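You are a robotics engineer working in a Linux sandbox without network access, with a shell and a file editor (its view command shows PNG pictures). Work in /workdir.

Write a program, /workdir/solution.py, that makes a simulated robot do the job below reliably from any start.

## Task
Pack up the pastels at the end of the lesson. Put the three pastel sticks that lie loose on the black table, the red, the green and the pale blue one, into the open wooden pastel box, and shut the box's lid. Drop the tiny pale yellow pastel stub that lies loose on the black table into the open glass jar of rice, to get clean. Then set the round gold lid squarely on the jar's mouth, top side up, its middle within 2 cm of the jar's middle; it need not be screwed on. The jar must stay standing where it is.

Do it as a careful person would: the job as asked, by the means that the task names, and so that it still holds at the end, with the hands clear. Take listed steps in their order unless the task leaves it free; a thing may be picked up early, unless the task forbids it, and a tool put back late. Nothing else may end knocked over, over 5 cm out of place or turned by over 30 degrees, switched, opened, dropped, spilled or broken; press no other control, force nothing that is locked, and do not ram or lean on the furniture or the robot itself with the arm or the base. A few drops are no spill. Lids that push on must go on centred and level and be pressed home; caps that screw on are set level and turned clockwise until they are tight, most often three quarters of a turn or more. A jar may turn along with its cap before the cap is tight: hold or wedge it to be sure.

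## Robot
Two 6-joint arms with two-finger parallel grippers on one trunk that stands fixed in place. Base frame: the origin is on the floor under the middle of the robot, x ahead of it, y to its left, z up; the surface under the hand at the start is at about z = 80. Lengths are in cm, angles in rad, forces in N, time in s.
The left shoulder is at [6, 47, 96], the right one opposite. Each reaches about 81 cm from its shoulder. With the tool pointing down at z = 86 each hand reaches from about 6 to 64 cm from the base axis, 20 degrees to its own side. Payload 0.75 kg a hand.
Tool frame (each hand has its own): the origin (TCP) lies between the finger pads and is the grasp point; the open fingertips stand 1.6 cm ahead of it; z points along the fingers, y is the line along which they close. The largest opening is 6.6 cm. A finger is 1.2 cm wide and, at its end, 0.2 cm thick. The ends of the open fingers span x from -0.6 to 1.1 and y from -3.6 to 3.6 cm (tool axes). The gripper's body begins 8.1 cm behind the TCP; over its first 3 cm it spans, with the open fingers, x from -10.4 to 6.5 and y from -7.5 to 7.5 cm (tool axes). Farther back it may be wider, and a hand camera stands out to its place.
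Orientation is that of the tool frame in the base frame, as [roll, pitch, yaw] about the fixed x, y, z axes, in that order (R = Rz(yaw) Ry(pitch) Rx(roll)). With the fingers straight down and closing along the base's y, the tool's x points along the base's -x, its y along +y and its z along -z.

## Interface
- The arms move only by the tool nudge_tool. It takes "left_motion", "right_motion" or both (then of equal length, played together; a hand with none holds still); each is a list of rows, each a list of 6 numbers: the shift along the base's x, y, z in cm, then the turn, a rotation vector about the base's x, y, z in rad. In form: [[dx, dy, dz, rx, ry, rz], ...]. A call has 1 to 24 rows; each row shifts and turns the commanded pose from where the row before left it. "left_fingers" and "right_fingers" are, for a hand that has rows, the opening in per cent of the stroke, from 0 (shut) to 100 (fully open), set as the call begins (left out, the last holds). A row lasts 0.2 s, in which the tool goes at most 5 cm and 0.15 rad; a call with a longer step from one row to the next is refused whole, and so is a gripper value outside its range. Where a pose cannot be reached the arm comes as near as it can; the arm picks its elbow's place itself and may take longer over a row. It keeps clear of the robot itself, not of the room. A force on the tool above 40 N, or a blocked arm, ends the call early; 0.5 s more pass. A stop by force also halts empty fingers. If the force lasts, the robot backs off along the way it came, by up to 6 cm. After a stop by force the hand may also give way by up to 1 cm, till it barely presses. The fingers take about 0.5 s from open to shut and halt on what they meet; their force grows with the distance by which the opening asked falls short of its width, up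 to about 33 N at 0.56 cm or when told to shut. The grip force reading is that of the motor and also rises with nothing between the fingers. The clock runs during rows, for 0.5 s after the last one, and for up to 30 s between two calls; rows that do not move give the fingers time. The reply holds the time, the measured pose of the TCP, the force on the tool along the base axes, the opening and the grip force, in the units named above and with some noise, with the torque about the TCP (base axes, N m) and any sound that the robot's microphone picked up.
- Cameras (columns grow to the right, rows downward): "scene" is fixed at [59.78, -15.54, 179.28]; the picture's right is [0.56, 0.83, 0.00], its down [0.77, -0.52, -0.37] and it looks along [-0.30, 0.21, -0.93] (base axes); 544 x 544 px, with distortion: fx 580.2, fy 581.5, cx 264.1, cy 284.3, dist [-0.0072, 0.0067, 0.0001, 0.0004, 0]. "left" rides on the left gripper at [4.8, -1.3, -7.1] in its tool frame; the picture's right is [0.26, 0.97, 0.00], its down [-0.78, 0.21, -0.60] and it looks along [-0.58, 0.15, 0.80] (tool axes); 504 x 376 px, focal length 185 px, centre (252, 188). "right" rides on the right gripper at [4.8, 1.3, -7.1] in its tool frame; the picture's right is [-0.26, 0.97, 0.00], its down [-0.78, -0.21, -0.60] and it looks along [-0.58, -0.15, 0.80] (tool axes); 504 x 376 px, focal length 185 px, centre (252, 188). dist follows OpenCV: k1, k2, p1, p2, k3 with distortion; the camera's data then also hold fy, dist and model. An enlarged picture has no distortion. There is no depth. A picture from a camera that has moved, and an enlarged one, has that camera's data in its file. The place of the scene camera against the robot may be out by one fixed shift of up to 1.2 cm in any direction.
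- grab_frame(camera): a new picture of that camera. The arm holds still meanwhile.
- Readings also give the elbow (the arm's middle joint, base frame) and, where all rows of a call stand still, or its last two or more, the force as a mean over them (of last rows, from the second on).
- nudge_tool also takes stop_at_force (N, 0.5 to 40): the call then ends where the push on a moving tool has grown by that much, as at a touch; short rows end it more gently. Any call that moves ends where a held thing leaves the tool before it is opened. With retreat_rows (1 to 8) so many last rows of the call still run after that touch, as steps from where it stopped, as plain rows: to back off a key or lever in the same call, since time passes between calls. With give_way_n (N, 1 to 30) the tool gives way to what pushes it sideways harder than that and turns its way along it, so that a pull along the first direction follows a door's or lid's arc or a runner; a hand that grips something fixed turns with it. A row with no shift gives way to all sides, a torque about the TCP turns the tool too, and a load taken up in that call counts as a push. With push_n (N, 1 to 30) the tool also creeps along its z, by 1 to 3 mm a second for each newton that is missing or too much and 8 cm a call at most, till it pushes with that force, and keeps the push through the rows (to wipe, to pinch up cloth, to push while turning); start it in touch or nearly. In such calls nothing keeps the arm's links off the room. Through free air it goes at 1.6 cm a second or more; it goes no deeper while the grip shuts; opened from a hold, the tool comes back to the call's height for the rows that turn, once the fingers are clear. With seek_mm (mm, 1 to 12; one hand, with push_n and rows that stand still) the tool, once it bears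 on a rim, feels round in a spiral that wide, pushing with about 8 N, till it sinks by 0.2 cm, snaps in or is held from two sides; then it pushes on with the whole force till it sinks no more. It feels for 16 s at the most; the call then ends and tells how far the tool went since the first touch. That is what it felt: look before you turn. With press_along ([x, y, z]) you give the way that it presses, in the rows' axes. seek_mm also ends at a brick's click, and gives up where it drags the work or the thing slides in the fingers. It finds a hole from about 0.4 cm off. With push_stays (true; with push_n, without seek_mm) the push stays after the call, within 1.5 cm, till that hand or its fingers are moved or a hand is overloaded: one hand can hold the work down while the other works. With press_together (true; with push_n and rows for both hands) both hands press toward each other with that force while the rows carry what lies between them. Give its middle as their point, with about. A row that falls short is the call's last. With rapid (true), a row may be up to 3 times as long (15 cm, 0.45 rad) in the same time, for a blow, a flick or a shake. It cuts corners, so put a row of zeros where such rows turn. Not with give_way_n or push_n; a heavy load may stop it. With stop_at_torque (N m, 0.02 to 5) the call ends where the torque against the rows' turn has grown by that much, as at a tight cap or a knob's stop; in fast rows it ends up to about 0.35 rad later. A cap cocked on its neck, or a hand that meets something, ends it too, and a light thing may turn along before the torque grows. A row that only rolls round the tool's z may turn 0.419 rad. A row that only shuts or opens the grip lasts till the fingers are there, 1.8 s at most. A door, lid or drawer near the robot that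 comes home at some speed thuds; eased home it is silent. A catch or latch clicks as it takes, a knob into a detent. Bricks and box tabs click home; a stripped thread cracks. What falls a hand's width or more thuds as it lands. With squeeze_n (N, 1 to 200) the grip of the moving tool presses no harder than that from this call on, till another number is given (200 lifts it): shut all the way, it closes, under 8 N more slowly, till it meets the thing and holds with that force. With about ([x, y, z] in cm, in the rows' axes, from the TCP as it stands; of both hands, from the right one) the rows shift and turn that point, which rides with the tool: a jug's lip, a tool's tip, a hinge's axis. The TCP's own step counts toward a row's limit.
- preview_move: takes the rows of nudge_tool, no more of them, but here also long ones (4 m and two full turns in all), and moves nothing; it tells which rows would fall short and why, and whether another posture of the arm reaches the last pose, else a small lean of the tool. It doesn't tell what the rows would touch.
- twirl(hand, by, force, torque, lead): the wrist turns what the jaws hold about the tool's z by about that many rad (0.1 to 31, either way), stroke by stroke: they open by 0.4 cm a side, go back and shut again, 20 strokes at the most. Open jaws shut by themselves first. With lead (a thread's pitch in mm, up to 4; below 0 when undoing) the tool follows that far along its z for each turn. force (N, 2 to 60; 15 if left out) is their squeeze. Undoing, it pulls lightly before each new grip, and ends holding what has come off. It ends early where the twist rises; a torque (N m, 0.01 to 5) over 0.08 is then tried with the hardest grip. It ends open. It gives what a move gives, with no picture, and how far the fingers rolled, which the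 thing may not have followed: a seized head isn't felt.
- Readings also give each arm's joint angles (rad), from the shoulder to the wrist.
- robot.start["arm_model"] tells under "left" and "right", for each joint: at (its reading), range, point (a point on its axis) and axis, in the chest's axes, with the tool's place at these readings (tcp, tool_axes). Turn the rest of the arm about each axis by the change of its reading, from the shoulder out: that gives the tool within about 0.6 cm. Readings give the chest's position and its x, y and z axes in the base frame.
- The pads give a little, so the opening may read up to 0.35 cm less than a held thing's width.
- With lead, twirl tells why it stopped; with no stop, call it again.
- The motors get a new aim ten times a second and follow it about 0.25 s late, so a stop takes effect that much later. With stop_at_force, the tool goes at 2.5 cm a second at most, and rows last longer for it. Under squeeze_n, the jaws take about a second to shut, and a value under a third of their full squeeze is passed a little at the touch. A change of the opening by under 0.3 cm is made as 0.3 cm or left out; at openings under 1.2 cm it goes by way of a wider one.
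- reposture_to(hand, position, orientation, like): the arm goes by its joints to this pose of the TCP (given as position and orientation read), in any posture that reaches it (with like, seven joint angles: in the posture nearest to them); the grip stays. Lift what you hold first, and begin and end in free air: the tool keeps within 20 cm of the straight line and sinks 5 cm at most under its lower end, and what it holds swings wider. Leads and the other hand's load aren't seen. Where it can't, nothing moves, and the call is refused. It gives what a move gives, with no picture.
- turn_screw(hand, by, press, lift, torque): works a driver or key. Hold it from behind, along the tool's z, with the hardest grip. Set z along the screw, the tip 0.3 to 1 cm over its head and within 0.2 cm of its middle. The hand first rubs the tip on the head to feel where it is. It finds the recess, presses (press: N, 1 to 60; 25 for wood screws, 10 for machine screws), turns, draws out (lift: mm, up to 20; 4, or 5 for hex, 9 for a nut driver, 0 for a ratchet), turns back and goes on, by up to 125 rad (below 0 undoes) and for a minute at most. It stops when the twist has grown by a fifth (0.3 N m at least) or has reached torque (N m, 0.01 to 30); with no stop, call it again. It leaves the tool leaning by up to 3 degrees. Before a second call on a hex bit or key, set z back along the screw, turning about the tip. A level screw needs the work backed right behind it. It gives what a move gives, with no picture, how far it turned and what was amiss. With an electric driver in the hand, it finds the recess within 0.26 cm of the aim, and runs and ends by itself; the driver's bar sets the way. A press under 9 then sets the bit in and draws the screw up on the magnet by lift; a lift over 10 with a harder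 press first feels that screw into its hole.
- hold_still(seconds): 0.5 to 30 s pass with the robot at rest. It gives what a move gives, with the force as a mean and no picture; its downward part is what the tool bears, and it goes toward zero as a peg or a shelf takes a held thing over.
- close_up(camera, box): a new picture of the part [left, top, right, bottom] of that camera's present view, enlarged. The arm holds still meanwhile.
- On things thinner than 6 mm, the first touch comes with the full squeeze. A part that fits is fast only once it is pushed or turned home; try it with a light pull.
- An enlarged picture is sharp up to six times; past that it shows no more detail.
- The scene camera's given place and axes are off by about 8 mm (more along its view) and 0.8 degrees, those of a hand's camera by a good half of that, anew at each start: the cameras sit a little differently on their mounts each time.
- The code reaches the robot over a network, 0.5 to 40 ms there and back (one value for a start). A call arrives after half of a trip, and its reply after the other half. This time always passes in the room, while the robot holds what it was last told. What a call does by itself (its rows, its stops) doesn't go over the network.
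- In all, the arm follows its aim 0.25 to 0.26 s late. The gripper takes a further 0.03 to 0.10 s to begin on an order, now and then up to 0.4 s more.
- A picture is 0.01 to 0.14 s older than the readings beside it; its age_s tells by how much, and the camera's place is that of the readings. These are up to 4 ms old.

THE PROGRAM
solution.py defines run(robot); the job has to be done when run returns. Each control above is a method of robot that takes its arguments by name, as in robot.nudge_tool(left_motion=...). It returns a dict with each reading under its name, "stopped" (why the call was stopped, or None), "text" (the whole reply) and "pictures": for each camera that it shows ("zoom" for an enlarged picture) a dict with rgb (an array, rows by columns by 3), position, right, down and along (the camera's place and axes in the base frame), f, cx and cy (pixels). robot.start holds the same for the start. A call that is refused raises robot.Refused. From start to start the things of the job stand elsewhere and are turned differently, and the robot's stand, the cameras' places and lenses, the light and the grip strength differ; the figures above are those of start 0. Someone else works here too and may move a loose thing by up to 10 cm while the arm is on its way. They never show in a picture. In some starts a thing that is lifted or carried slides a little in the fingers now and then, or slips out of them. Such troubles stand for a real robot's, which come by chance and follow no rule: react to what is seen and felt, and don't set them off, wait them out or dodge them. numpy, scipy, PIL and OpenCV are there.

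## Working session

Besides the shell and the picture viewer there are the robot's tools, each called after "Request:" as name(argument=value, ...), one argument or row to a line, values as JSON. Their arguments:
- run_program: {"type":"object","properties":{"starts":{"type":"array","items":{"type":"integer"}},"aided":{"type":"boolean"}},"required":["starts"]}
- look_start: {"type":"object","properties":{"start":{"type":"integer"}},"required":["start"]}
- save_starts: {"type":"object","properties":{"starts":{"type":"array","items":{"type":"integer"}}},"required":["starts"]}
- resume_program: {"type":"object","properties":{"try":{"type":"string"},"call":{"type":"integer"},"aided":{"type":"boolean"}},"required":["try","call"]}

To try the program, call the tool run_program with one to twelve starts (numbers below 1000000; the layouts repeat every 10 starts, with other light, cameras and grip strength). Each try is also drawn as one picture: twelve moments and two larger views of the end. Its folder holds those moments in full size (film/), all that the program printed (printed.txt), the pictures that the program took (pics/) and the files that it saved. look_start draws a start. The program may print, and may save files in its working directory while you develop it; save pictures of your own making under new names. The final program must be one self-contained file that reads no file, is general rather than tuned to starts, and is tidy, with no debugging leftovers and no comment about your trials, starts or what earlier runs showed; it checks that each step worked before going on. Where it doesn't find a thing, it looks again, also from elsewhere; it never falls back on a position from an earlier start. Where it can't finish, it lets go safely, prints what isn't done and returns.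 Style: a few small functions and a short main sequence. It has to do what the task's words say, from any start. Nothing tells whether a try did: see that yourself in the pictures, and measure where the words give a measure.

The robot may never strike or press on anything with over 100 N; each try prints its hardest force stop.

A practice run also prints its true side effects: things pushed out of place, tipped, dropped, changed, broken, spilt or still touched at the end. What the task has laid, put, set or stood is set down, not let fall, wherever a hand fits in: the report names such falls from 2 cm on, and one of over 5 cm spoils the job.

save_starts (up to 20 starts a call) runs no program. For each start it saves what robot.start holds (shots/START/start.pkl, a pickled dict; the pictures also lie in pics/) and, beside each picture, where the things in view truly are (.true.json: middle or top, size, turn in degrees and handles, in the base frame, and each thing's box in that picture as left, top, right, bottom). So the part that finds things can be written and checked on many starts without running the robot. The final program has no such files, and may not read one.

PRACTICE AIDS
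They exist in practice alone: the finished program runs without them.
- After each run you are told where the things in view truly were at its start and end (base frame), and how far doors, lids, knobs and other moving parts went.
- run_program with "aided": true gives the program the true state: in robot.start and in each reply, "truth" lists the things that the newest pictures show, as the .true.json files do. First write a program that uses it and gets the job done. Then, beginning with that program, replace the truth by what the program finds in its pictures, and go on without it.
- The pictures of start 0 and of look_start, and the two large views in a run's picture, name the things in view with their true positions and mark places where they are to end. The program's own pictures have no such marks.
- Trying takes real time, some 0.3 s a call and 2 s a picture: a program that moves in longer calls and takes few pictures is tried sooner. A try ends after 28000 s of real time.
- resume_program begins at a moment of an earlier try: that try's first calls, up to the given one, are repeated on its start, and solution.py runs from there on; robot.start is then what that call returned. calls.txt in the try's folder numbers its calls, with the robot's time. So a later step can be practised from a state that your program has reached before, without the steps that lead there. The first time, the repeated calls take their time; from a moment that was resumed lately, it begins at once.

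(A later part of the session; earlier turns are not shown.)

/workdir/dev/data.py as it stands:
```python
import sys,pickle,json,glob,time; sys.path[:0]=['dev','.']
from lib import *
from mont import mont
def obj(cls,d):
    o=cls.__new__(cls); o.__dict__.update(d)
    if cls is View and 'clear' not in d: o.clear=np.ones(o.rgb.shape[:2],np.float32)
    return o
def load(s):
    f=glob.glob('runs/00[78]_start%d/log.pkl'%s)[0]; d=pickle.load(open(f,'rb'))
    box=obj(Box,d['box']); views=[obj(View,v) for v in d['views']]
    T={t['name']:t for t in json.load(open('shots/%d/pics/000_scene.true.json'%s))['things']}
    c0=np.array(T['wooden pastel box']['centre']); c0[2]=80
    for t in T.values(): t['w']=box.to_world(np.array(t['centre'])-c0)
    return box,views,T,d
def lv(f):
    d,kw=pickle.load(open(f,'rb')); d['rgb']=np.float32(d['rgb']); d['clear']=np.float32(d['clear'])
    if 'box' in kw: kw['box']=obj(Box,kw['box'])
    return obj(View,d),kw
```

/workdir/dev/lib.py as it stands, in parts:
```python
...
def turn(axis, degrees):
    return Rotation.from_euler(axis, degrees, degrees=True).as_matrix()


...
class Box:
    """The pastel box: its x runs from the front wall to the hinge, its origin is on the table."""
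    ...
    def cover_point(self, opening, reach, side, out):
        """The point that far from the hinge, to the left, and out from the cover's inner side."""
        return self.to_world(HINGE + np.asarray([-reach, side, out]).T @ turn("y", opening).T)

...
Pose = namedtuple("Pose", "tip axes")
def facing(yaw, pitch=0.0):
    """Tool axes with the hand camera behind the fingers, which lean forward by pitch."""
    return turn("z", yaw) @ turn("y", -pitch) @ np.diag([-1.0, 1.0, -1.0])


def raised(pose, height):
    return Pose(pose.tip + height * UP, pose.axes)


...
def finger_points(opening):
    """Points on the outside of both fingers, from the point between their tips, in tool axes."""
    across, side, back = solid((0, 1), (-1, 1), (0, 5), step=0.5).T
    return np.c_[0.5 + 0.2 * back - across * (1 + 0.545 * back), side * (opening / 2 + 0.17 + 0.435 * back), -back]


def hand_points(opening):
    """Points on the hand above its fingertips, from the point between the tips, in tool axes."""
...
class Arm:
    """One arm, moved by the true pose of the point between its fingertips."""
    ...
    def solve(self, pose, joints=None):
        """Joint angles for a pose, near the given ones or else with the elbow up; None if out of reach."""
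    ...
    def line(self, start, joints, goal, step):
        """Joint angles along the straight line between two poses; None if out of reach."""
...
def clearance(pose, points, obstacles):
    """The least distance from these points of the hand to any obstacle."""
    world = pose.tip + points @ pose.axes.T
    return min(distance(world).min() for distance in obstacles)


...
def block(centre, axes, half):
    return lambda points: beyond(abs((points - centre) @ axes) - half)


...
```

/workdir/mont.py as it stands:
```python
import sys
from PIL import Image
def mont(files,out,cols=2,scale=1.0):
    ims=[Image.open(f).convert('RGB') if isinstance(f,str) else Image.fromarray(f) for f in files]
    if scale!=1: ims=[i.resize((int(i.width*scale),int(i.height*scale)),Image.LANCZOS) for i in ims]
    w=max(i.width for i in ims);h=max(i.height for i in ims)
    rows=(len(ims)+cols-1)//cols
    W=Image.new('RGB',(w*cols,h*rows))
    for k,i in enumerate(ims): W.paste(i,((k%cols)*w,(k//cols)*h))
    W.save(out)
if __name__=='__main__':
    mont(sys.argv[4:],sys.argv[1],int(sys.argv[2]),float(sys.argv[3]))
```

```bash
cd /workdir && sed -n '10,135p' runs/011_start0/printed.txt | cut -c1-150 | awk '/move/{n++; l=$0; next} {if(n)print "   ("n" moves) last:"l; n=0; print}' | cut -c1-140; grep -n -A22 "grip left 0 -> 0" runs/011_start0/printed.txt | cut -c1-130
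```

```text
SLOT red stick (-1, -1) [(-1, -1), (1, 0), (1, 3)]
plan red stick left 289.82 25 3.2 cost 0.46 18
  travel left t 2.4 [31.82 29.79 99.  ] height 84.5 gap 17.26 rows 9
   (1 moves) last:   move [31.82 29.79 99.  ] err [-0.16  0.1  -0.33] [ 0.49  0.29 -0.02] [0.5, 1.0, -7.3]
calibrate left [ 0.09  0.13 -0.09] 0.7
  look left [30.56 30.88 98.65] shift [-1.1   0.99 -0.02] turn [ 0.64  0.7  -2.87] area 530
   grip left 3.2 -> 3.21 0.0
  travel left t 22.5 [35.59 20.86 86.36] height 84.5 gap 4.79 rows 13
   (1 moves) last:   move [35.59 20.86 86.36] err [-0.42  0.23 -0.58] [ 0.64  0.77 -0.03] [1.8, 1.5, -8.2]
  look left [34.99 20.81 85.6 ] shift [-1.29  0.71 -0.21] turn [ 0.89  0.29 -2.95] area 231
  seen red stick [-0.1  -0.06 -0.  ] 108.97 0.89
   (3 moves) last:   move [35.49 20.8  82.56] err [ 0.06 -0.01  0.02] [-0.16  0.21 -0.05] [-2.2, 0.9, -7.2]
  look left [35.57 20.7  82.57] shift [-1.27  0.61 -0.22] turn [ 0.81  0.08 -3.07] area 175
  seen red stick [ 0.16 -0.07 -0.  ] 109.27 0.66
   (2 moves) last:   move [35.66 20.73 80.36] err [ 0.07 -0.04 -0.03] [-0.11  0.31  0.22] [2.1, -0.8, 6.6]
   grip left 0 -> 1.34 9.6
   (1 moves) last:   move [35.66 20.73 83.86] err [-0.03 -0.04 -0.27] [ 0.04  0.42 -0.04] [-0.8, -0.5, -9.9]
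  travel left t 36.2 [34.56 -0.9  84.56] height 86.0 gap 2.15 rows 19
   (1 moves) last:   move [34.56 -0.9  84.56] err [-0.16  0.22 -1.4 ] [1.36 0.07 0.17] [4.0, -9.9, -2.2]
  look left [34.73 -0.12 83.17] shift [-0.94  1.17 -0.22] turn [ 2.25  0.41 -2.4 ] area 117
   (3 moves) last:   move [34.56 -0.9  82.86] err [-0.04 -0.05 -0.05] [ 0.04  0.05 -0.34] [0.7, 0.3, -8.6]
  look left [34.46 -0.91 82.76] shift [-1.    1.2  -0.27] turn [ 2.45  0.62 -2.18] area 99
   (6 moves) last:   move [34.56 -0.9  81.16] err [-0.05  0.24 -0.29] [ 0.41  0.08 -0.05] [-7.8, 20.1, 2.4]
   grip left 1.89 -> 1.72 0.0
   (1 moves) last:   move [34.5  -0.68 85.88] err [ 0.   -0.09 -0.91] [0.67 0.29 0.04] [-0.6, -0.1, -9.1]
  look left [34.46 -0.97 84.98] shift [-1.05  1.   -0.27] turn [ 2.59  0.12 -1.62] area 189
LOOKS (np.False_, array([ 1.09, -0.25], dtype=float32)) 12.14
SLOT green stick (1, 0) [(1, 0), (1, 3)]
plan green stick left 266.72 25 3.2 cost 1.18 12
   grip left 3.2 -> 3.23 0.1
  travel left t 52.9 [40.05 33.92 86.36] height 92.0 gap 2.94 rows 28
   (1 moves) last:   move [40.05 33.92 86.36] err [-0.07  0.06 -0.1 ] [0.1  0.31 0.15] [3.2, 0.0, 5.1]
  look left [39.86 33.46 86.49] shift [-1.17  0.47 -0.03] turn [-0.32 -0.1  -3.05] area 368
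  seen green stick [-0.06 -0.05 -0.  ] 86.55 0.81
   (1 moves) last:   move [39.99 33.87 82.56] err [-0.09 -0.01  0.04] [-0.14 -0.19 -0.3 ] [1.8, 0.6, 6.3]
  look left [39.92 33.85 82.63] shift [-1.15  0.46  0.01] turn [-0.24 -0.05 -3.05] area 241
  seen green stick [ 0.07 -0.13 -0.  ] 87.22 0.17
   (5 moves) last:   move [40.06 33.74 80.36] err [0.04 0.   0.18] [-0.35 -0.32  0.05] [2.4, -0.4, 6.2]
   grip left 0 -> 1.26 10.4
   (1 moves) last:   move [40.06 33.74 83.86] err [-0.01  0.09 -0.16] [ 0.24  0.02 -0.01] [-0.5, 0.5, -9.7]
  travel left t 71.2 [42.59  2.69 84.56] height 92.0 gap 1.87 rows 27
   (1 moves) last:   move [42.59  2.69 84.56] err [-0.14  0.24 -1.52] [ 1.79  0.8  -0.36] [9.4, -13.8, -0.6]
  look left [42.5   3.49 83.05] shift [-1.1   1.01  0.01] turn [ 2.08  0.46 -1.82] area 124
   (2 moves) last:   move [42.59  2.69 82.86] err [ 0.07 -0.05 -0.2 ] [-0.17 -0.02  0.21] [-1.0, -0.2, -7.9]
  look left [42.6   2.69 82.41] shift [-1.16  1.05 -0.24] turn [ 2.2   0.5  -1.71] area 109
   (3 moves) last:   move [42.59  2.69 81.16] err [0.09 0.03 0.18] [-0.3  -0.38 -0.05] [2.0, -1.2, 3.7]
   grip left 1.81 -> 1.85 0.1
   (1 moves) last:   move [42.66  2.74 86.26] err [-0.14  0.15 -1.23] [1.39 0.53 0.04] [0.1, 0.5, -8.0]
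  look left [42.55  2.86 85.1 ] shift [-1.13  1.03 -0.18] turn [ 2.21  0.55 -1.68] area 181
LOOKS (np.False_, array([-0.46, -0.77], dtype=float32)) 11.49
SLOT blue stick (1, 3) [(1, 3)]
plan blue stick left 349.82 25 3.2 cost 0.79 12
   grip left 3.2 -> 3.15 0.0
  travel left t 87.2 [26.67 11.88 86.36] height 84.5 gap 2.87 rows 15
   (1 moves) last:   move [26.67 11.88 86.36] err [ 0.06 -0.07  0.91] [-1.33 -0.49 -0.31] [2.0, -6.0, 3.2]
  look left [27.05 11.9  87.34] shift [-0.8   1.12 -0.1 ] turn [ 2.44  0.06 -1.91] area 255
  seen blue stick [ 0.31 -0.06 -0.  ] 171.92 0.33
   (3 moves) last:   move [26.97 11.81 82.56] err [ 0.1  -0.06 -0.06] [-0.02 -0.17  0.35] [-3.9, 12.6, 1.9]
  look left [27.05 11.78 82.48] shift [-0.82  1.15 -0.12] turn [ 2.28  0.01 -2.13] area 202
  seen blue stick [-0.06  0.02 -0.  ] 172.21 0.09
   (3 moves) last:   move [26.91 11.83 80.36] err [-0.06  0.11  0.07] [ 0.38  0.12 -0.19] [-0.6, -2.6, 6.6]
   grip left 0 -> 1.34 10.0
   (1 moves) last:   move [26.91 11.83 83.86] err [ 0.03 -0.04 -0.2 ] [0.12 0.14 0.15] [0.3, 0.7, -10.1]
  travel left t 102.0 [42.68 13.67 84.56] height 84.5 gap 2.09 rows 9
   (1 moves) last:   move [42.68 13.67 84.56] err [-0.01 -0.06 -0.05] [-0.2   0.27  0.11] [-3.1, 3.6, 2.6]
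  look left [42.47 13.44 84.47] shift [-1.02  0.98 -0.17] turn [ 2.34  0.36 -1.79] area 202
   (1 moves) last:   move [42.68 13.67 82.86] err [0.07 0.08 0.04] [ 0.09 -0.19  0.29] [1.8, -2.6, 5.1]
  look left [42.78 13.77 82.94] shift [-0.99  1.   -0.13] turn [ 2.44  0.5  -1.71] area 158
   (2 moves) last:   move [42.68 13.67 81.16] err [-0.04 -0.02  0.02] [ 0.19 -0.14 -0.09] [3.1, -1.6, 6.2]
   grip left 1.89 -> 1.76 0.1
   (1 moves) last:   move [42.7  13.63 86.12] err [-0.14 -0.1  -0.57] [ 0.1   0.41 -0.11] [-0.6, -0.7, -9.1]
  look left [42.57 13.56 85.44] shift [-0.98  1.03 -0.23] turn [ 2.21  0.41 -1.87] area 218
LOOKS (np.False_, array([-0.15, -0.03], dtype=float32)) 9.11
   grip left 0 -> 0.0 16.0
  travel left t 113.8 [55.45 19.59 95.35] height 104.0 gap 2.27 rows 30
   (17 moves) last:   move [32.68 13.28 88.8 ] err [ 0.16 -0.1  -0.84] [ 0.71 -0.07 -0.26] [0.5, -0.8, -9.7]
  look left [32.55 13.08 87.92] shift [-1.26  0.92 -0.26] turn [ 0.96  0.06 -2.78] area 124
plan stub right 146.74 -25 3.2 cost 4.36 24
  travel left t 140.1 [ 24.  42. 109.] height 84.5 gap 3.99 rows 15
   (1 moves) last:   move [ 24.  42. 109.] err [-0.13 -0.01  0.06] [0.24 0.26 0.52] [10.4, -4.0, 8.3]
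  travel right t 4.5 [ 31.36 -24.21  99.  ] height 84.5 gap 8.46 rows 12
   (1 moves) last:   move [ 31.36 -24.21  99.  ] err [0.13 0.16 0.1 ] [ 0.32 -0.11 -0.09] [-1.2, -2.4, -10.3]
calibrate right [-0.07 -0.23  0.17] 0.63
  look right [ 29.71 -22.48  99.22] shift [-1.78  1.57  0.12] turn [ 1.86 -1.1  -2.95] area 358
   grip right 3.2 -> 3.21 0.1
  travel right t 154.4 [ 32.29 -19.58  86.36] height 84.5 gap 2.48 rows 17
   (1 moves) last:   move [ 32.29 -19.58  86.36] err [-0.16 -0.1  -0.39] [-1.15  0.61  0.39] [9.9, 12.8, -2.0]
  look right [ 31.61 -19.71  85.59] shift [-2.31  1.55 -0.26] turn [ 3.07 -0.6  -2.11] area 206
105:   grip left 0 -> 0.0 16.0
106-  travel left t 113.8 [55.45 19.59 95.35] height 104.0 gap 2.27 rows 30
107-   move [55.45 19.59 95.35] err [-0.   -0.01 -1.07] [ 0.08  1.46 -0.1 ] [14.2, -4.1, -0.3]
108-   move [55.4  13.09 95.35] err [ 0.25  0.47 -0.55] [0.2  0.22 0.46] [-17.2, 9.4, 0.3]
109-   move [52.58 13.11 96.05] err [ 0.05 -0.33 -0.86] [0.57 0.42 0.33] [20.6, -6.9, -2.8]
110-   move [50.35 13.13 96.7 ] err [ 0.01 -0.16  0.16] [-0.1  -0.03 -0.29] [18.0, -6.8, -2.7]
111-   move [47.79 13.15 96.99] err [-0.12 -0.07  0.22] [-0.22 -0.27 -0.2 ] [17.1, -7.0, -1.9]
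112-   move [45.21 13.17 96.84] err [-0.13 -0.06  0.25] [ 0.08 -0.31 -0.43] [16.9, -7.4, -1.5]
113-   move [42.71 13.19 96.24] err [-0.09  0.02  0.29] [ 0.23 -0.41 -0.09] [14.8, -7.2, -3.1]
114-   move [40.34 13.21 95.22] err [-0.2  -0.14  0.51] [-0.01 -0.33 -0.34] [16.2, -8.9, -1.4]
115-   move [38.19 13.23 93.8 ] err [-0.09  0.01  0.56] [-0.23 -0.67 -0.18] [11.2, -7.9, -3.7]
116-   move [36.31 13.25 92.02] err [-0.11  0.1   0.4 ] [-0.2  -0.45 -0.13] [2.9, -2.3, 2.5]
117-   move [34.77 13.26 89.95] err [-0.31  0.21  0.15] [ 0.19 -0.25 -0.18] [0.8, 0.8, 5.5]
118-   move [33.62 13.27 87.65] err [-0.14 -0.14  0.13] [-0.1  -0.2  -0.19] [2.4, -0.6, 6.8]
119-   move [33.06 13.28 85.93] err [-0.2   0.04 -0.24] [ 0.28  0.35 -0.07] [-5.6, 7.0, 2.3]
120-   move [32.83 13.28 84.92] err [-0.26  0.1  -0.27] [0.43 0.16 0.  ] [-6.9, 7.4, 3.2]
121-   move [32.68 13.28 83.9 ] err [-0.19  0.05 -0.14] [ 0.02  0.21 -0.14] [-8.8, 11.0, 2.9]
122-   move [32.68 13.28 83.1 ] err [ 0.04 -0.16  0.65] [-0.31 -0.25 -0.03] [-11.3, 12.7, 11.8]
123-   move [32.68 13.28 88.8 ] err [ 0.16 -0.1  -0.84] [ 0.71 -0.07 -0.26] [0.5, -0.8, -9.7]
124-  look left [32.55 13.08 87.92] shift [-1.26  0.92 -0.26] turn [ 0.96  0.06 -2.78] area 124
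125-plan stub right 146.74 -25 3.2 cost 4.36 24
126-  travel left t 140.1 [ 24.  42. 109.] height 84.5 gap 3.99 rows 15
127-   move [ 24.  42. 109.] err [-0.13 -0.01  0.06] [0.24 0.26 0.52] [10.4, -4.0, 8.3]
```

View /workdir/runs/011_start0/film.png

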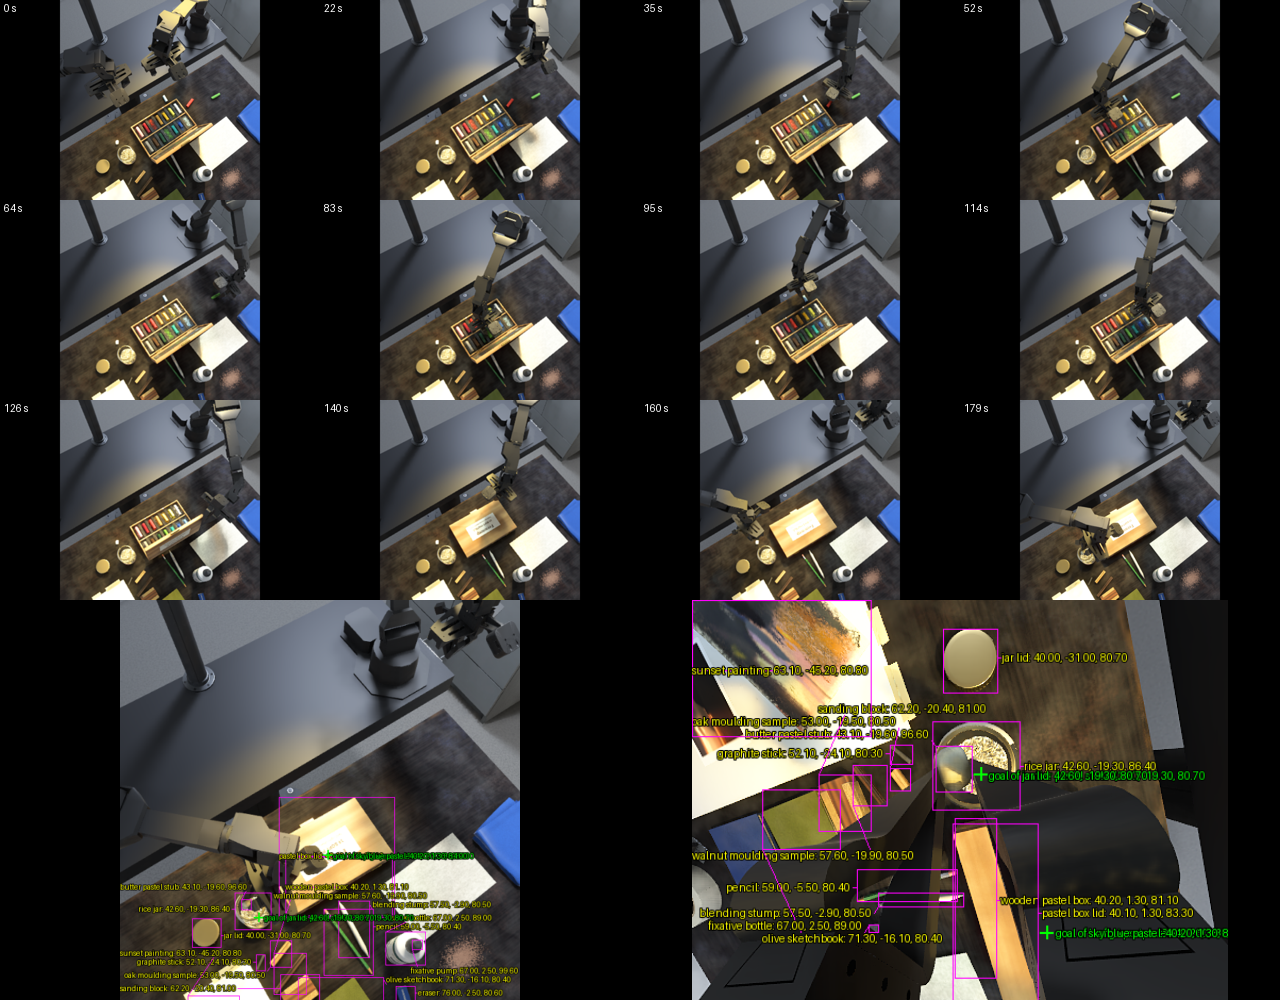

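```bash
cd /workdir && python3 - <<'E'
import sys; sys.path.insert(0,'/workdir/dev')
from data import *
box=Box(40,2,0)
def cover(op): return [block(box.cover_point(op,8.6,0,.8),box.axes@turn('y',op),[8.6,13.5,.8])]
pts=np.r_[hand_points(0),finger_points(0)]
for head,side,reach,ptop in ((-80,10.5,14.7,55),(-90,11.3,14.7,55),(-90,11.3,15.2,45),(-90,11.5,15.2,65)):
    o=[]
    for op in (104,90,75,60,45,30,15,0):
        R=facing(head,np.interp(op,[0,100],[15,ptop]))
        o.append(next(out for out in np.arange(0,9,.1) if clearance(Pose(box.cover_point(op,reach,side,1.6+out),R),pts,cover(op))>0))
    print(head,side,reach,ptop,np.array(o))
import glob
fs=sorted(glob.glob('runs/011_start0/pics/*_scene.png')); print(fs)
from PIL import Image
mont([np.array(Image.open(f).convert('RGB'))[220:500,150:450] for f in fs[1:]],'pics/a.png',3,2)
E
tail -n +1 runs/011_start0/calls.txt | sed -n '105,112p' | cut -c1-200
```

```text
-80 10.5 14.7 55 [3.1 2.5 1.7 0.9 0.4 0.4 0.3 0.2]
-90 11.3 14.7 55 [2.  1.4 0.9 0.5 0.4 0.3 0.3 0.2]
-90 11.3 15.2 45 [1.9 1.4 0.9 0.4 0.3 0.3 0.3 0.2]
-90 11.5 15.2 65 [1.7 1.2 0.9 0.5 0.4 0.4 0.3 0.2]
['runs/011_start0/pics/000_scene.png', 'runs/011_start0/pics/007_scene.png', 'runs/011_start0/pics/146_scene.png', 'runs/011_start0/pics/150_scene.png']
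105 104.4 s nudge_tool
106 105.1 s nudge_tool
107 105.1 s grab_frame
108 106.4 s nudge_tool
109 106.4 s grab_frame
110 107.4 s nudge_tool
111 108.5 s nudge_tool
112 109.6 s nudge_tool
```

View /workdir/pics/a.png

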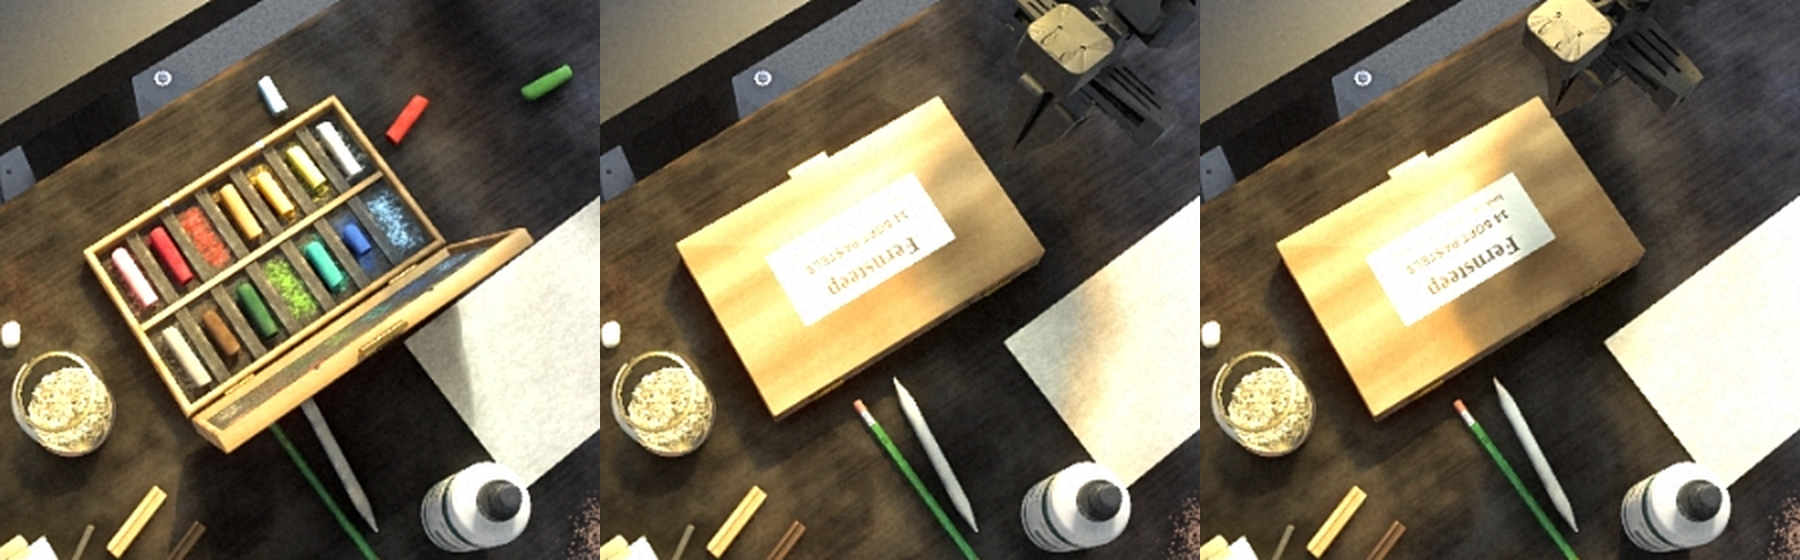

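```bash
cd /workdir && cat > dev/fake.py <<'E'
from data import *
class FakeRobot:
    def __init__(s,k=0): s.start=pickle.load(open('shots/%d/start.pkl'%k,'rb'))
E
python3 - <<'E'
import sys; sys.path.insert(0,'/workdir/dev')
from fake import *
r=FakeRobot(); arm=Arm(r,'left'); print(arm.limits.T); print(list(r.start.keys()))
def straddle(box,op,side):
    tilt=np.interp(op,[10,70],[35,0]); lean=np.interp(op,[0,94],[10,25])
    axes=box.axes@turn('y',op)@turn('z',lean)@turn('x',tilt)@np.array([[1,0,0],[0,0,-1],[0,1,0.]])
    return Pose(box.cover_point(op,14.5,side,0)+3.3*axes[:,1],axes)
for bx,by in ((40,2),(45,2),(45,-3),(40,-3),(40,12),(45,12),(35,12)):
    box=Box(bx,by,0); p=straddle(box,94,17); q=arm.solve(p); q2=arm.solve(raised(p,6))
    print(bx,by,q,q2 is not None,p.axes[:,2],p.axes[:,1])
    if q is None: continue
    Q=[]
    for op,side in [(o,11.3) for o in (94,80,60,40,20,10,3.5)]+[(3.5,17)]:
        g=straddle(box,op,side); path=arm.line(p,q,g,1.5)
        if path is None: print('fail',op); break
        p,q=g,path[-1]; Q.append(q)
        if bx==40 and by==2:
            pts=p.tip+np.r_[hand_points(6.6),finger_points(6.6)]@p.axes.T
            print('  ',op,q,'minz',pts[:,2].min().round(1),'minx',pts[:,0].min().round(1),'box',block(box.origin,box.axes,[8.5,13.5,2.2])(pts).min().round(2))
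    print('   range',np.min(Q,0),np.max(Q,0))
E
```

```text
[[-2.97 -1.74  0.11 -2.97 -1.75 -2.97]
 [ 2.97  1.14  3.03  2.97  2.12  2.97]]
['stopped', 'text', 'time', 'left_position', 'left_orientation', 'left_wrist_force', 'left_moment', 'left_grip_width', 'left_finger_force', 'left_joint angles', 'left_elbow', 'right_position', 'right_orientation', 'right_wrist_force', 'right_moment', 'right_grip_width', 'right_finger_force', 'right_joint angles', 'right_elbow', 'chest position', 'chest axes', 'pictures', 'arm_model']
40 2 [ 0.18  0.56  1.43  1.22  1.27 -1.83] True [-0.03 -0.91 -0.42] [ 1.    0.   -0.07]
   94 [ 0.29  0.61  1.35  1.24  1.19 -1.76] minz 94.3 minx 45.7 box 14.06
   80 [ 0.32  0.44  1.65  1.39  1.05 -2.16] minz 94.3 minx 40.9 box 13.8
   60 [ 0.37  0.33  1.9   1.55  1.01 -2.67] minz 93.0 minx 35.4 box 11.76
fail 40
   range [ 0.29  0.33  1.35  1.24  1.01 -2.67] [ 0.37  0.61  1.9   1.55  1.19 -1.76]
45 2 [ 0.16  0.74  1.12  1.18  1.34 -1.7 ] True [-0.03 -0.91 -0.42] [ 1.    0.   -0.07]
fail 20
   range [ 0.27  0.41  1.02  1.18  1.02 -2.95] [ 0.37  0.79  1.82  1.48  1.26 -1.62]
45 -3 [ 0.25  0.78  1.04  1.18  1.27 -1.63] True [-0.03 -0.91 -0.42] [ 1.    0.   -0.07]
fail 20
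   range [ 0.35  0.47  0.89  1.17  0.94 -2.89] [ 0.48  0.86  1.72  1.5   1.21 -1.53]
40 -3 [ 0.28  0.6   1.36  1.24  1.2  -1.77] True [-0.03 -0.91 -0.42] [ 1.    0.   -0.07]
fail 40
   range [ 0.39  0.39  1.25  1.24  0.92 -2.63] [ 0.48  0.66  1.81  1.6   1.12 -1.68]
40 12 [-0.03  0.54  1.47  1.15  1.44 -1.92] True [-0.03 -0.91 -0.42] [ 1.    0.   -0.07]
fail 40
   range [ 0.09  0.27  1.46  1.19  1.21 -2.73] [ 0.11  0.55  2.    1.42  1.34 -1.87]
45 12 [-0.03  0.71  1.17  1.14  1.49 -1.8 ] True [-0.03 -0.91 -0.42] [ 1.    0.   -0.07]
fail 40
   range [ 0.08  0.4   1.16  1.16  1.23 -2.65] [ 0.1   0.72  1.79  1.38  1.4  -1.75]
35 12 [-0.03  0.39  1.72  1.16  1.4  -2.02] True [-0.03 -0.91 -0.42] [ 1.    0.   -0.07]
fail 40
   range [ 0.1   0.14  1.71  1.22  1.18 -2.8 ] [ 0.12  0.4   2.2   1.45  1.3  -1.97]
```

```bash
cd /workdir && ls && cat build.sh && wc -l src/* && cat src/a_head.py src/b_view.py src/c_box.py src/d_map.py
```

```text
all.txt
build.sh
dev
mont.py
pics
runs
shots
solution.py
src
start0
#!/bin/bash
# usage: build.sh [dev main file]  -> solution.py (with logging) and dev/lib.py
cd /workdir
cat src/a_head.py dev/log.py $(ls src/[b-y]_*.py) > dev/lib.py
if [ -n "$1" ]; then cat dev/lib.py $1 > solution.py; else cat dev/lib.py src/z_main.py > solution.py; fi
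python3 -c "import ast;ast.parse(open('solution.py').read())" && wc -l solution.py
   51 src/a_head.py
   79 src/b_view.py
   95 src/c_box.py
  113 src/d_map.py
  279 src/e_arm.py
   30 src/f_scene.py
  105 src/g_find.py
  141 src/h_job.py
   94 src/i_steps.py
    8 src/z_main.py
  995 total
"""Pack up the pastels: sticks into their box, box shut, stub into the rice, lid on the jar.

The scene camera maps the table. Each hand learns where it truly is by matching its own
pictures to that map, so all places below are in the map's frame (cm).
"""
import copy
import itertools
from collections import namedtuple

import cv2
import numpy as np
from scipy.optimize import least_squares
from scipy.spatial.transform import Rotation

TABLE = 80.0
UP = np.array([0.0, 0.0, 1.0])
CELL = 0.08

BOX_HALF = np.array([8.5, 13.5])
BOX_HEIGHT, BOX_WALL, BOX_FLOOR = 2.2, 0.7, 0.8
BAR_HALF, BAR_HEIGHT = 0.27, 1.6
RIB_HALF, RIB_HEIGHT = 0.6, 1.25
SLOT_PITCH, SLOT_ROW = 3.657, 4.0
HINGE = np.array([8.7, 0.0, BOX_HEIGHT])
COVER_LENGTH, COVER_THICKNESS = 17.2, 1.6
PASTEL_RADIUS = 0.68
JAR_RADIUS, JAR_HEIGHT, RICE_HEIGHT = 3.6, 12.8, 2.5
RING_RADII, RING_HEIGHT = (2.7, 3.05), 11.35
LID_RADIUS, LID_HEIGHT = 3.05, 1.5


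class Trouble(Exception):
    """A step did not work out."""


def turn(axis, degrees):
    return Rotation.from_euler(axis, degrees, degrees=True).as_matrix()


def rotation_between(start, end):
    return Rotation.from_matrix(end @ start.T).as_rotvec()


def lattice(*axes):
    return np.stack(np.meshgrid(*axes, indexing="ij"), -1)


def at_height(point, z):
    return np.array([point[0], point[1], z])


# ---------------------------------------------------------------- pictures

class View:
    """A picture and the place and axes of the camera that took it."""

    def __init__(self, picture, place=None, axes=None):
        self.rgb = np.asarray(picture["rgb"], np.float32)
        self.focal = np.array([picture["f"], picture.get("fy", picture["f"])])
        self.centre = np.array([picture["cx"], picture["cy"]])
        given = np.transpose([picture["right"], picture["down"], picture["along"]])
        self.place = np.array(picture["position"], float) if place is None else place
        self.axes = Rotation.from_matrix(given).as_matrix() if axes is None else axes
        self.clear = np.ones(self.rgb.shape[:2], np.float32)

    def moved(self, place, axes):
        other = copy.copy(self)
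        other.place, other.axes = place, axes
        return other

    def pixels(self, points):
        local = (points - self.place) @ self.axes
        return local[..., :2] / np.maximum(local[..., 2:], 1e-3) * self.focal + self.centre

    def points(self, pixels, z):
        rays = np.insert((pixels - self.centre) / self.focal, 2, 1.0, axis=-1) @ self.axes.T
        return self.place + rays * ((z - self.place[2]) / rays[..., 2])[..., None]

    def ground(self, z, cell=CELL):
        """A level grid over what the middle of the picture shows."""
        middle = self.points(np.array(self.rgb.shape[1::-1]) / 2, z)
        return patch(middle, min(24, 250 * np.linalg.norm(middle - self.place) / self.focal[0] * 1.5), cell)

    def sample(self, points, image=None):
        """The picture's values at a 2-D array of points, and which of them are in clear view."""
        pixels = np.clip(self.pixels(points) - 0.5, -9, 9999).astype(np.float32)
        seen = cv2.remap(self.clear, pixels, None, cv2.INTER_LINEAR) > 0.99
        image = self.rgb if image is None else image
        return cv2.remap(image, pixels, None, cv2.INTER_LINEAR), seen


def patch(centre, half, cell):
    """A level square grid of points around centre."""
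    steps = np.arange(-half, half, cell)
    return np.insert(lattice(steps, steps), 2, 0.0, axis=-1) + centre


def blur(image, sigma):
    return cv2.GaussianBlur(image, (0, 0), sigma)


def edge_support(view, curves, sigma, signed):
    """For each candidate (a set of curves), how well its curves lie on edges, from 0 to 1.

    If signed, only edges count that are brighter to the left of the curve.
    """
    smooth = blur(np.log(view.rgb + 10), sigma) * sigma / 8
    flat = curves.reshape(len(curves), -1, 3)
    (gx, seen), (gy, _) = (view.sample(flat, cv2.Sobel(smooth, -1, *d)) for d in ((1, 0), (0, 1)))
    way = np.gradient(view.pixels(curves), axis=2).reshape(len(curves), -1, 2)
    way /= np.linalg.norm(way, axis=-1, keepdims=True) + 1e-9
    across = gx * way[..., 1:] - gy * way[..., :1]
    across = np.linalg.norm(np.maximum(across, 0) if signed else across, axis=-1)
    along = np.linalg.norm(gx * way[..., :1] + gy * way[..., 1:], axis=-1)
    strength = across / (across + 0.06)
    support = strength * across ** 2 / (across ** 2 + 4 * along ** 2 + 1e-5)
    return (support * seen).sum(1) / np.maximum(seen.sum(1), 0.6 * seen.shape[1])


def fit_edges(views, outline, guess, span, steps, signed=False, coarse=2.5):
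    """Search, coarse to fine, for the parameters that lay outline(parameters) on edges."""
    best, span = np.array(guess, float), np.array(span, float)
    for sigma in np.geomspace(coarse, 1, 4):
        tries = best + span * lattice(*[np.linspace(-1, 1, steps)] * len(best)).reshape(-1, len(best))
        curves = outline(tries)
        support = np.mean([edge_support(view, curves, sigma, signed) for view in views], axis=0)
        best, span, steps = tries[support.argmax()], span * 2.6 / (steps - 1), 7
    return best, support.max()


# ---------------------------------------------------------------- the box

class Box:
    """The pastel box: its x runs from the front wall to the hinge, its origin is on the table."""

    def __init__(self, x, y, yaw):
        self.origin, self.yaw, self.axes = np.array([x, y, TABLE]), yaw, turn("z", yaw)
        self.opening, self.empty = 104.0, []

    def to_world(self, local):
        return self.origin + np.asarray(local) @ self.axes.T

    def to_local(self, points):
        return (points - self.origin) @ self.axes

    def slot_floor(self, slot):
        return self.to_world([slot[0] * SLOT_ROW, slot[1] * SLOT_PITCH, BOX_FLOOR])

    def cover_point(self, opening, reach, side, out):
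        """The point that far from the hinge, to the left, and out from the cover's inner side."""
        return self.to_world(HINGE + np.asarray([-reach, side, out]).T @ turn("y", opening).T)

    def relief(self, points):
        """Height of the surface at these places, and where that height is well known."""
        x, y = np.moveaxis(self.to_local(points)[..., :2], -1, 0)
        inside = (abs(x) < BOX_HALF[0]) & (abs(y) < BOX_HALF[1])
        under_cover = (x > BOX_HALF[0]) & (x < BOX_HALF[0] + 12) & (abs(y) < BOX_HALF[1] + 5)
        if self.opening < 60:
            return TABLE + inside * (BOX_HEIGHT + COVER_THICKNESS), ~inside & ~under_cover
        wall = (abs(x) > BOX_HALF[0] - BOX_WALL) | (abs(y) > BOX_HALF[1] - BOX_WALL)
        column, row = np.round(y / SLOT_PITCH), np.sign(x)
        rib = (abs(y - column * SLOT_PITCH) > SLOT_PITCH / 2 - RIB_HALF) & (abs(y) < 3 * SLOT_PITCH)
        empty = np.zeros_like(inside)
        for slot in self.empty:
            empty |= (row == slot[0]) & (column == slot[1])
        height = np.select([~inside, wall, abs(x) < BAR_HALF, rib, empty],
                           [0, BOX_HEIGHT, BAR_HEIGHT, RIB_HEIGHT, BOX_FLOOR], BOX_FLOOR + PASTEL_RADIUS)
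        return TABLE + height, ~under_cover


def rough_box(view):
    """Find the bright frame and middle bar of the box in a view of the whole table."""
    cell = 0.25
    ground = patch([42.0, 0.0, TABLE + BOX_HEIGHT], 50, cell)
    red = view.sample(ground)[0][..., 0]
    ridges = cv2.morphologyEx(np.log(red + 20), cv2.MORPH_TOPHAT, np.ones((9, 9)))
    ridges = blur(np.clip(ridges, 0, 0.7), 1.0)
    x, y = BOX_HALF - BOX_WALL / 2
    bars = [[(a, -y), (a, y)] for a in (-x, 0, x)] + [[(-x, b), (x, b)] for b in (-y, y)]
    best = (0, None)
    for yaw in np.arange(-45, 45, 1.5):
        score = 1.0
        for ends in np.array(bars) @ turn("z", yaw)[:2, :2].T / cell + 70:
            line = cv2.line(np.zeros((141, 141), np.float32), *np.int32(ends[:, ::-1].round()), 1)
            score = score * cv2.filter2D(ridges, -1, line / line.sum())
        if score.max() > best[0]:
            best = (score.max(), Box(*ground.reshape(-1, 3)[score.argmax(), :2], yaw))
    return best[1]


def box_outline(box, camera):
    """The edges, in the box's axes, that have its bright wood to their left."""
    eye, inner, lines = box.to_local(camera), BOX_HALF - BOX_WALL, []

    def add(axis, at, facing, foot, top, start, end):
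        in_sight = (eye[axis] - at) * facing > 0
        line = np.zeros((7, 3)) + [0, 0, foot if in_sight else top]
        line[:, axis], line[:, 1 - axis] = at, np.linspace(start, end, 7)
        lines.append(line[::int(facing * (-1) ** axis * np.sign(end - start))])

    add(0, -BOX_HALF[0], -1, 0, BOX_HEIGHT, -12, 12)
    for s in (-1, 1):
        add(0, s * inner[0], -s, BOX_FLOOR, BOX_HEIGHT, -12, 12)
        add(0, s * BAR_HALF, s, BOX_FLOOR, BAR_HEIGHT, -12, 12)
        add(1, s * BOX_HALF[1], s, 0, BOX_HEIGHT, -7.5, 7.5)
        add(1, s * inner[1], -s, BOX_FLOOR, BOX_HEIGHT, -7, 7)
        for row, k in itertools.product((-1, 1), range(-3, 3)):
            add(1, (k + 0.5) * SLOT_PITCH + s * RIB_HALF, s, RIB_HEIGHT, RIB_HEIGHT, row * 1.2, row * 6.8)
    return np.array(lines)


def fit_box(view, rough):
    """The box's exact place in an enlarged view, how large it shows, and the fit's quality."""
    edges = box_outline(rough, view.place)

    def outline(tries):
        axes = Rotation.from_euler("z", tries[:, 2], degrees=True).as_matrix()
        turned = np.einsum("nij,cpj->ncpi", axes * tries[:, 3, None, None], edges)
        return turned + np.insert(tries[:, :2], 2, TABLE, axis=1)[:, None, None]

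    (x, y, yaw, scale), support = fit_edges([view], outline, [*rough.origin[:2], rough.yaw, 1],
                                            [0.7, 0.7, 1.6, 0.036], 9, signed=True)
    return Box(x, y, yaw), scale, support


# ---------------------------------------------------------------- the map

def texture(view, ground, usable):
    """Fine pattern of the surface at the ground points, free of lighting, and where it is seen."""
    grey, seen = view.sample(ground, blur(np.log(view.rgb.mean(2) + 12), 0.6))
    weight = np.float32(seen & usable)

    def mean(image, sigma):
        return blur(image * weight, sigma) / (blur(weight, sigma) + 1e-4)

    pattern = mean(grey, 1) - mean(grey, 7)
    return pattern / np.sqrt(mean(pattern ** 2, 7) + 1e-4) * weight, weight


def surface(box, camera, flat):
    """Lift a level grid onto the table and the box; also tell which points the camera can see."""
    ground = flat.copy()
    ground[..., 2], usable = box.relief(flat)
    slope = (camera - ground) / (camera[2] - ground[..., 2:])
    for rise in (0.25, 0.6, 1.2, 2.1):
        usable &= box.relief(ground + rise * slope)[0] < ground[..., 2] + rise
    return ground, usable


def shifted(view, step):
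    """The view with its camera moved by step[:3] and turned by step[3:]."""
    return view.moved(view.place + step[:3], Rotation.from_rotvec(step[3:]).as_matrix() @ view.axes)


class Map:
    """The pattern of the table's grain and of the box, against which a hand camera is placed."""

    def __init__(self, box, views):
        self.box = box
        self.corner = box.origin - [45, 70, 0]
        self.pattern = np.zeros((int(80 / CELL), int(140 / CELL)), np.float32)
        self.count = np.zeros_like(self.pattern)
        for view in views:
            window, flat = self.window(view.points(np.array(view.rgb.shape[:2]) / 2, TABLE), 26)
            pattern, weight = texture(view, *surface(box, view.place, flat))
            self.pattern[window] += pattern
            self.count[window] += weight
        self.pattern /= np.maximum(self.count, 1)

    def window(self, centre, half):
        low, high = (np.clip(np.int32((centre + s * half - self.corner)[:2] / CELL), 0, self.pattern.shape)
                     for s in (-1, 1))
        cells = lattice(np.arange(low[0], high[0]), np.arange(low[1], high[1]))
        return np.s_[low[0]:high[0], low[1]:high[1]], self.corner + np.insert(cells * CELL, 2, 0, axis=-1)

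    def overlay(self, view):
        """Ground points near the camera, their pattern in the view and on the map, and their weight."""
        window, flat = self.window(view.place + 6 * view.axes[:, 2], 15)
        ground, usable = surface(self.box, view.place, flat)
        steep = np.linalg.norm(ground - view.place, axis=-1) < 2.6 * (view.place[2] - TABLE)
        pattern, weight = texture(view, ground, usable & steep)
        return ground, pattern, self.pattern[window], weight * (self.count[window] > 0)

    def match_blocks(self, view, reach, doubt):
        """Move the camera by matching blocks of the pattern, each within reach of its place."""
        ground, pattern, known, weight = self.overlay(view)
        size, reach, points, targets = 44, int(reach / CELL), [], []
        known = np.pad(known, reach)
        for i, j in itertools.product(*(range(0, n - size, size // 2) for n in pattern.shape)):
            block = np.s_[i:i + size, j:j + size]
            if weight[block].mean() > 0.5:
                around = known[i:i + size + 2 * reach, j:j + size + 2 * reach]
                _, score, _, where = cv2.minMaxLoc(cv2.matchTemplate(around, pattern[block], cv2.TM_CCOEFF_NORMED))
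                if score > 0.45:
                    points.append(np.average(ground[block].reshape(-1, 3), 0, weight[block].ravel()))
                    targets.append(points[-1][:2] + (np.array(where[::-1]) - reach) * CELL)
        if len(points) < 6:
            return view
        points, targets = np.array(points), np.array(targets)
        pixels = view.pixels(points)

        def misfit(step):
            off = shifted(view, step).points(pixels, points[:, 2])[:, :2] - targets
            return np.r_[off.ravel(), 0.15 * step / doubt]

        step = np.r_[np.median(targets - points[:, :2], 0), 0, 0, 0, 0]
        for tolerance in (0.5, 0.15):
            step = least_squares(misfit, step, loss="cauchy", f_scale=tolerance).x
        return shifted(view, step)

    def align(self, view, sigma, prior, doubt):
        """One least-squares step that lays the view's pattern on the map; also how well they agree."""
        ground, pattern, known, weight = self.overlay(view)
        pattern, known = blur(pattern * weight, sigma), blur(known * weight, sigma)
        agreement = 2 * blur(pattern * known, 12) / (blur(pattern ** 2 + known ** 2, 12) + 1e-4)
        use = cv2.erode(weight, np.ones((3, 3))) > 0
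        slope = np.stack(np.gradient((pattern + known) / 2, CELL), -1)[use]
        rays = ground[use] - view.place
        slope = np.c_[slope, -(slope * rays[:, :2]).sum(1) / rays[:, 2]]
        jacobian = np.c_[slope, np.cross(rays, slope)]
        weighted = jacobian.T * np.clip(agreement[use], 0, 1) ** 3 / 8
        back = np.r_[prior.place - view.place, rotation_between(view.axes, prior.axes)]
        step = np.linalg.solve(weighted @ jacobian + np.diag(doubt ** -2),
                               weighted @ (pattern - known)[use] + back / doubt ** 2)
        return shifted(view, step), (agreement[use] > 0.6).sum() * CELL ** 2

    def place(self, view, first):
        """The view moved to where its camera truly is, or None."""
        doubt = np.repeat([3.0, 0.08] if first else [0.7, 0.012], 3)
        prior = view
        for reach in (4.8, 1.2) if first else (1.6,):
            view = self.match_blocks(view, reach, doubt)
        for sigma in (2.5, 1.5, 1.0, 1.0):
            view, area = self.align(view, sigma, prior, doubt)
        view.dbg = area
        return view if area > 25 else None
```

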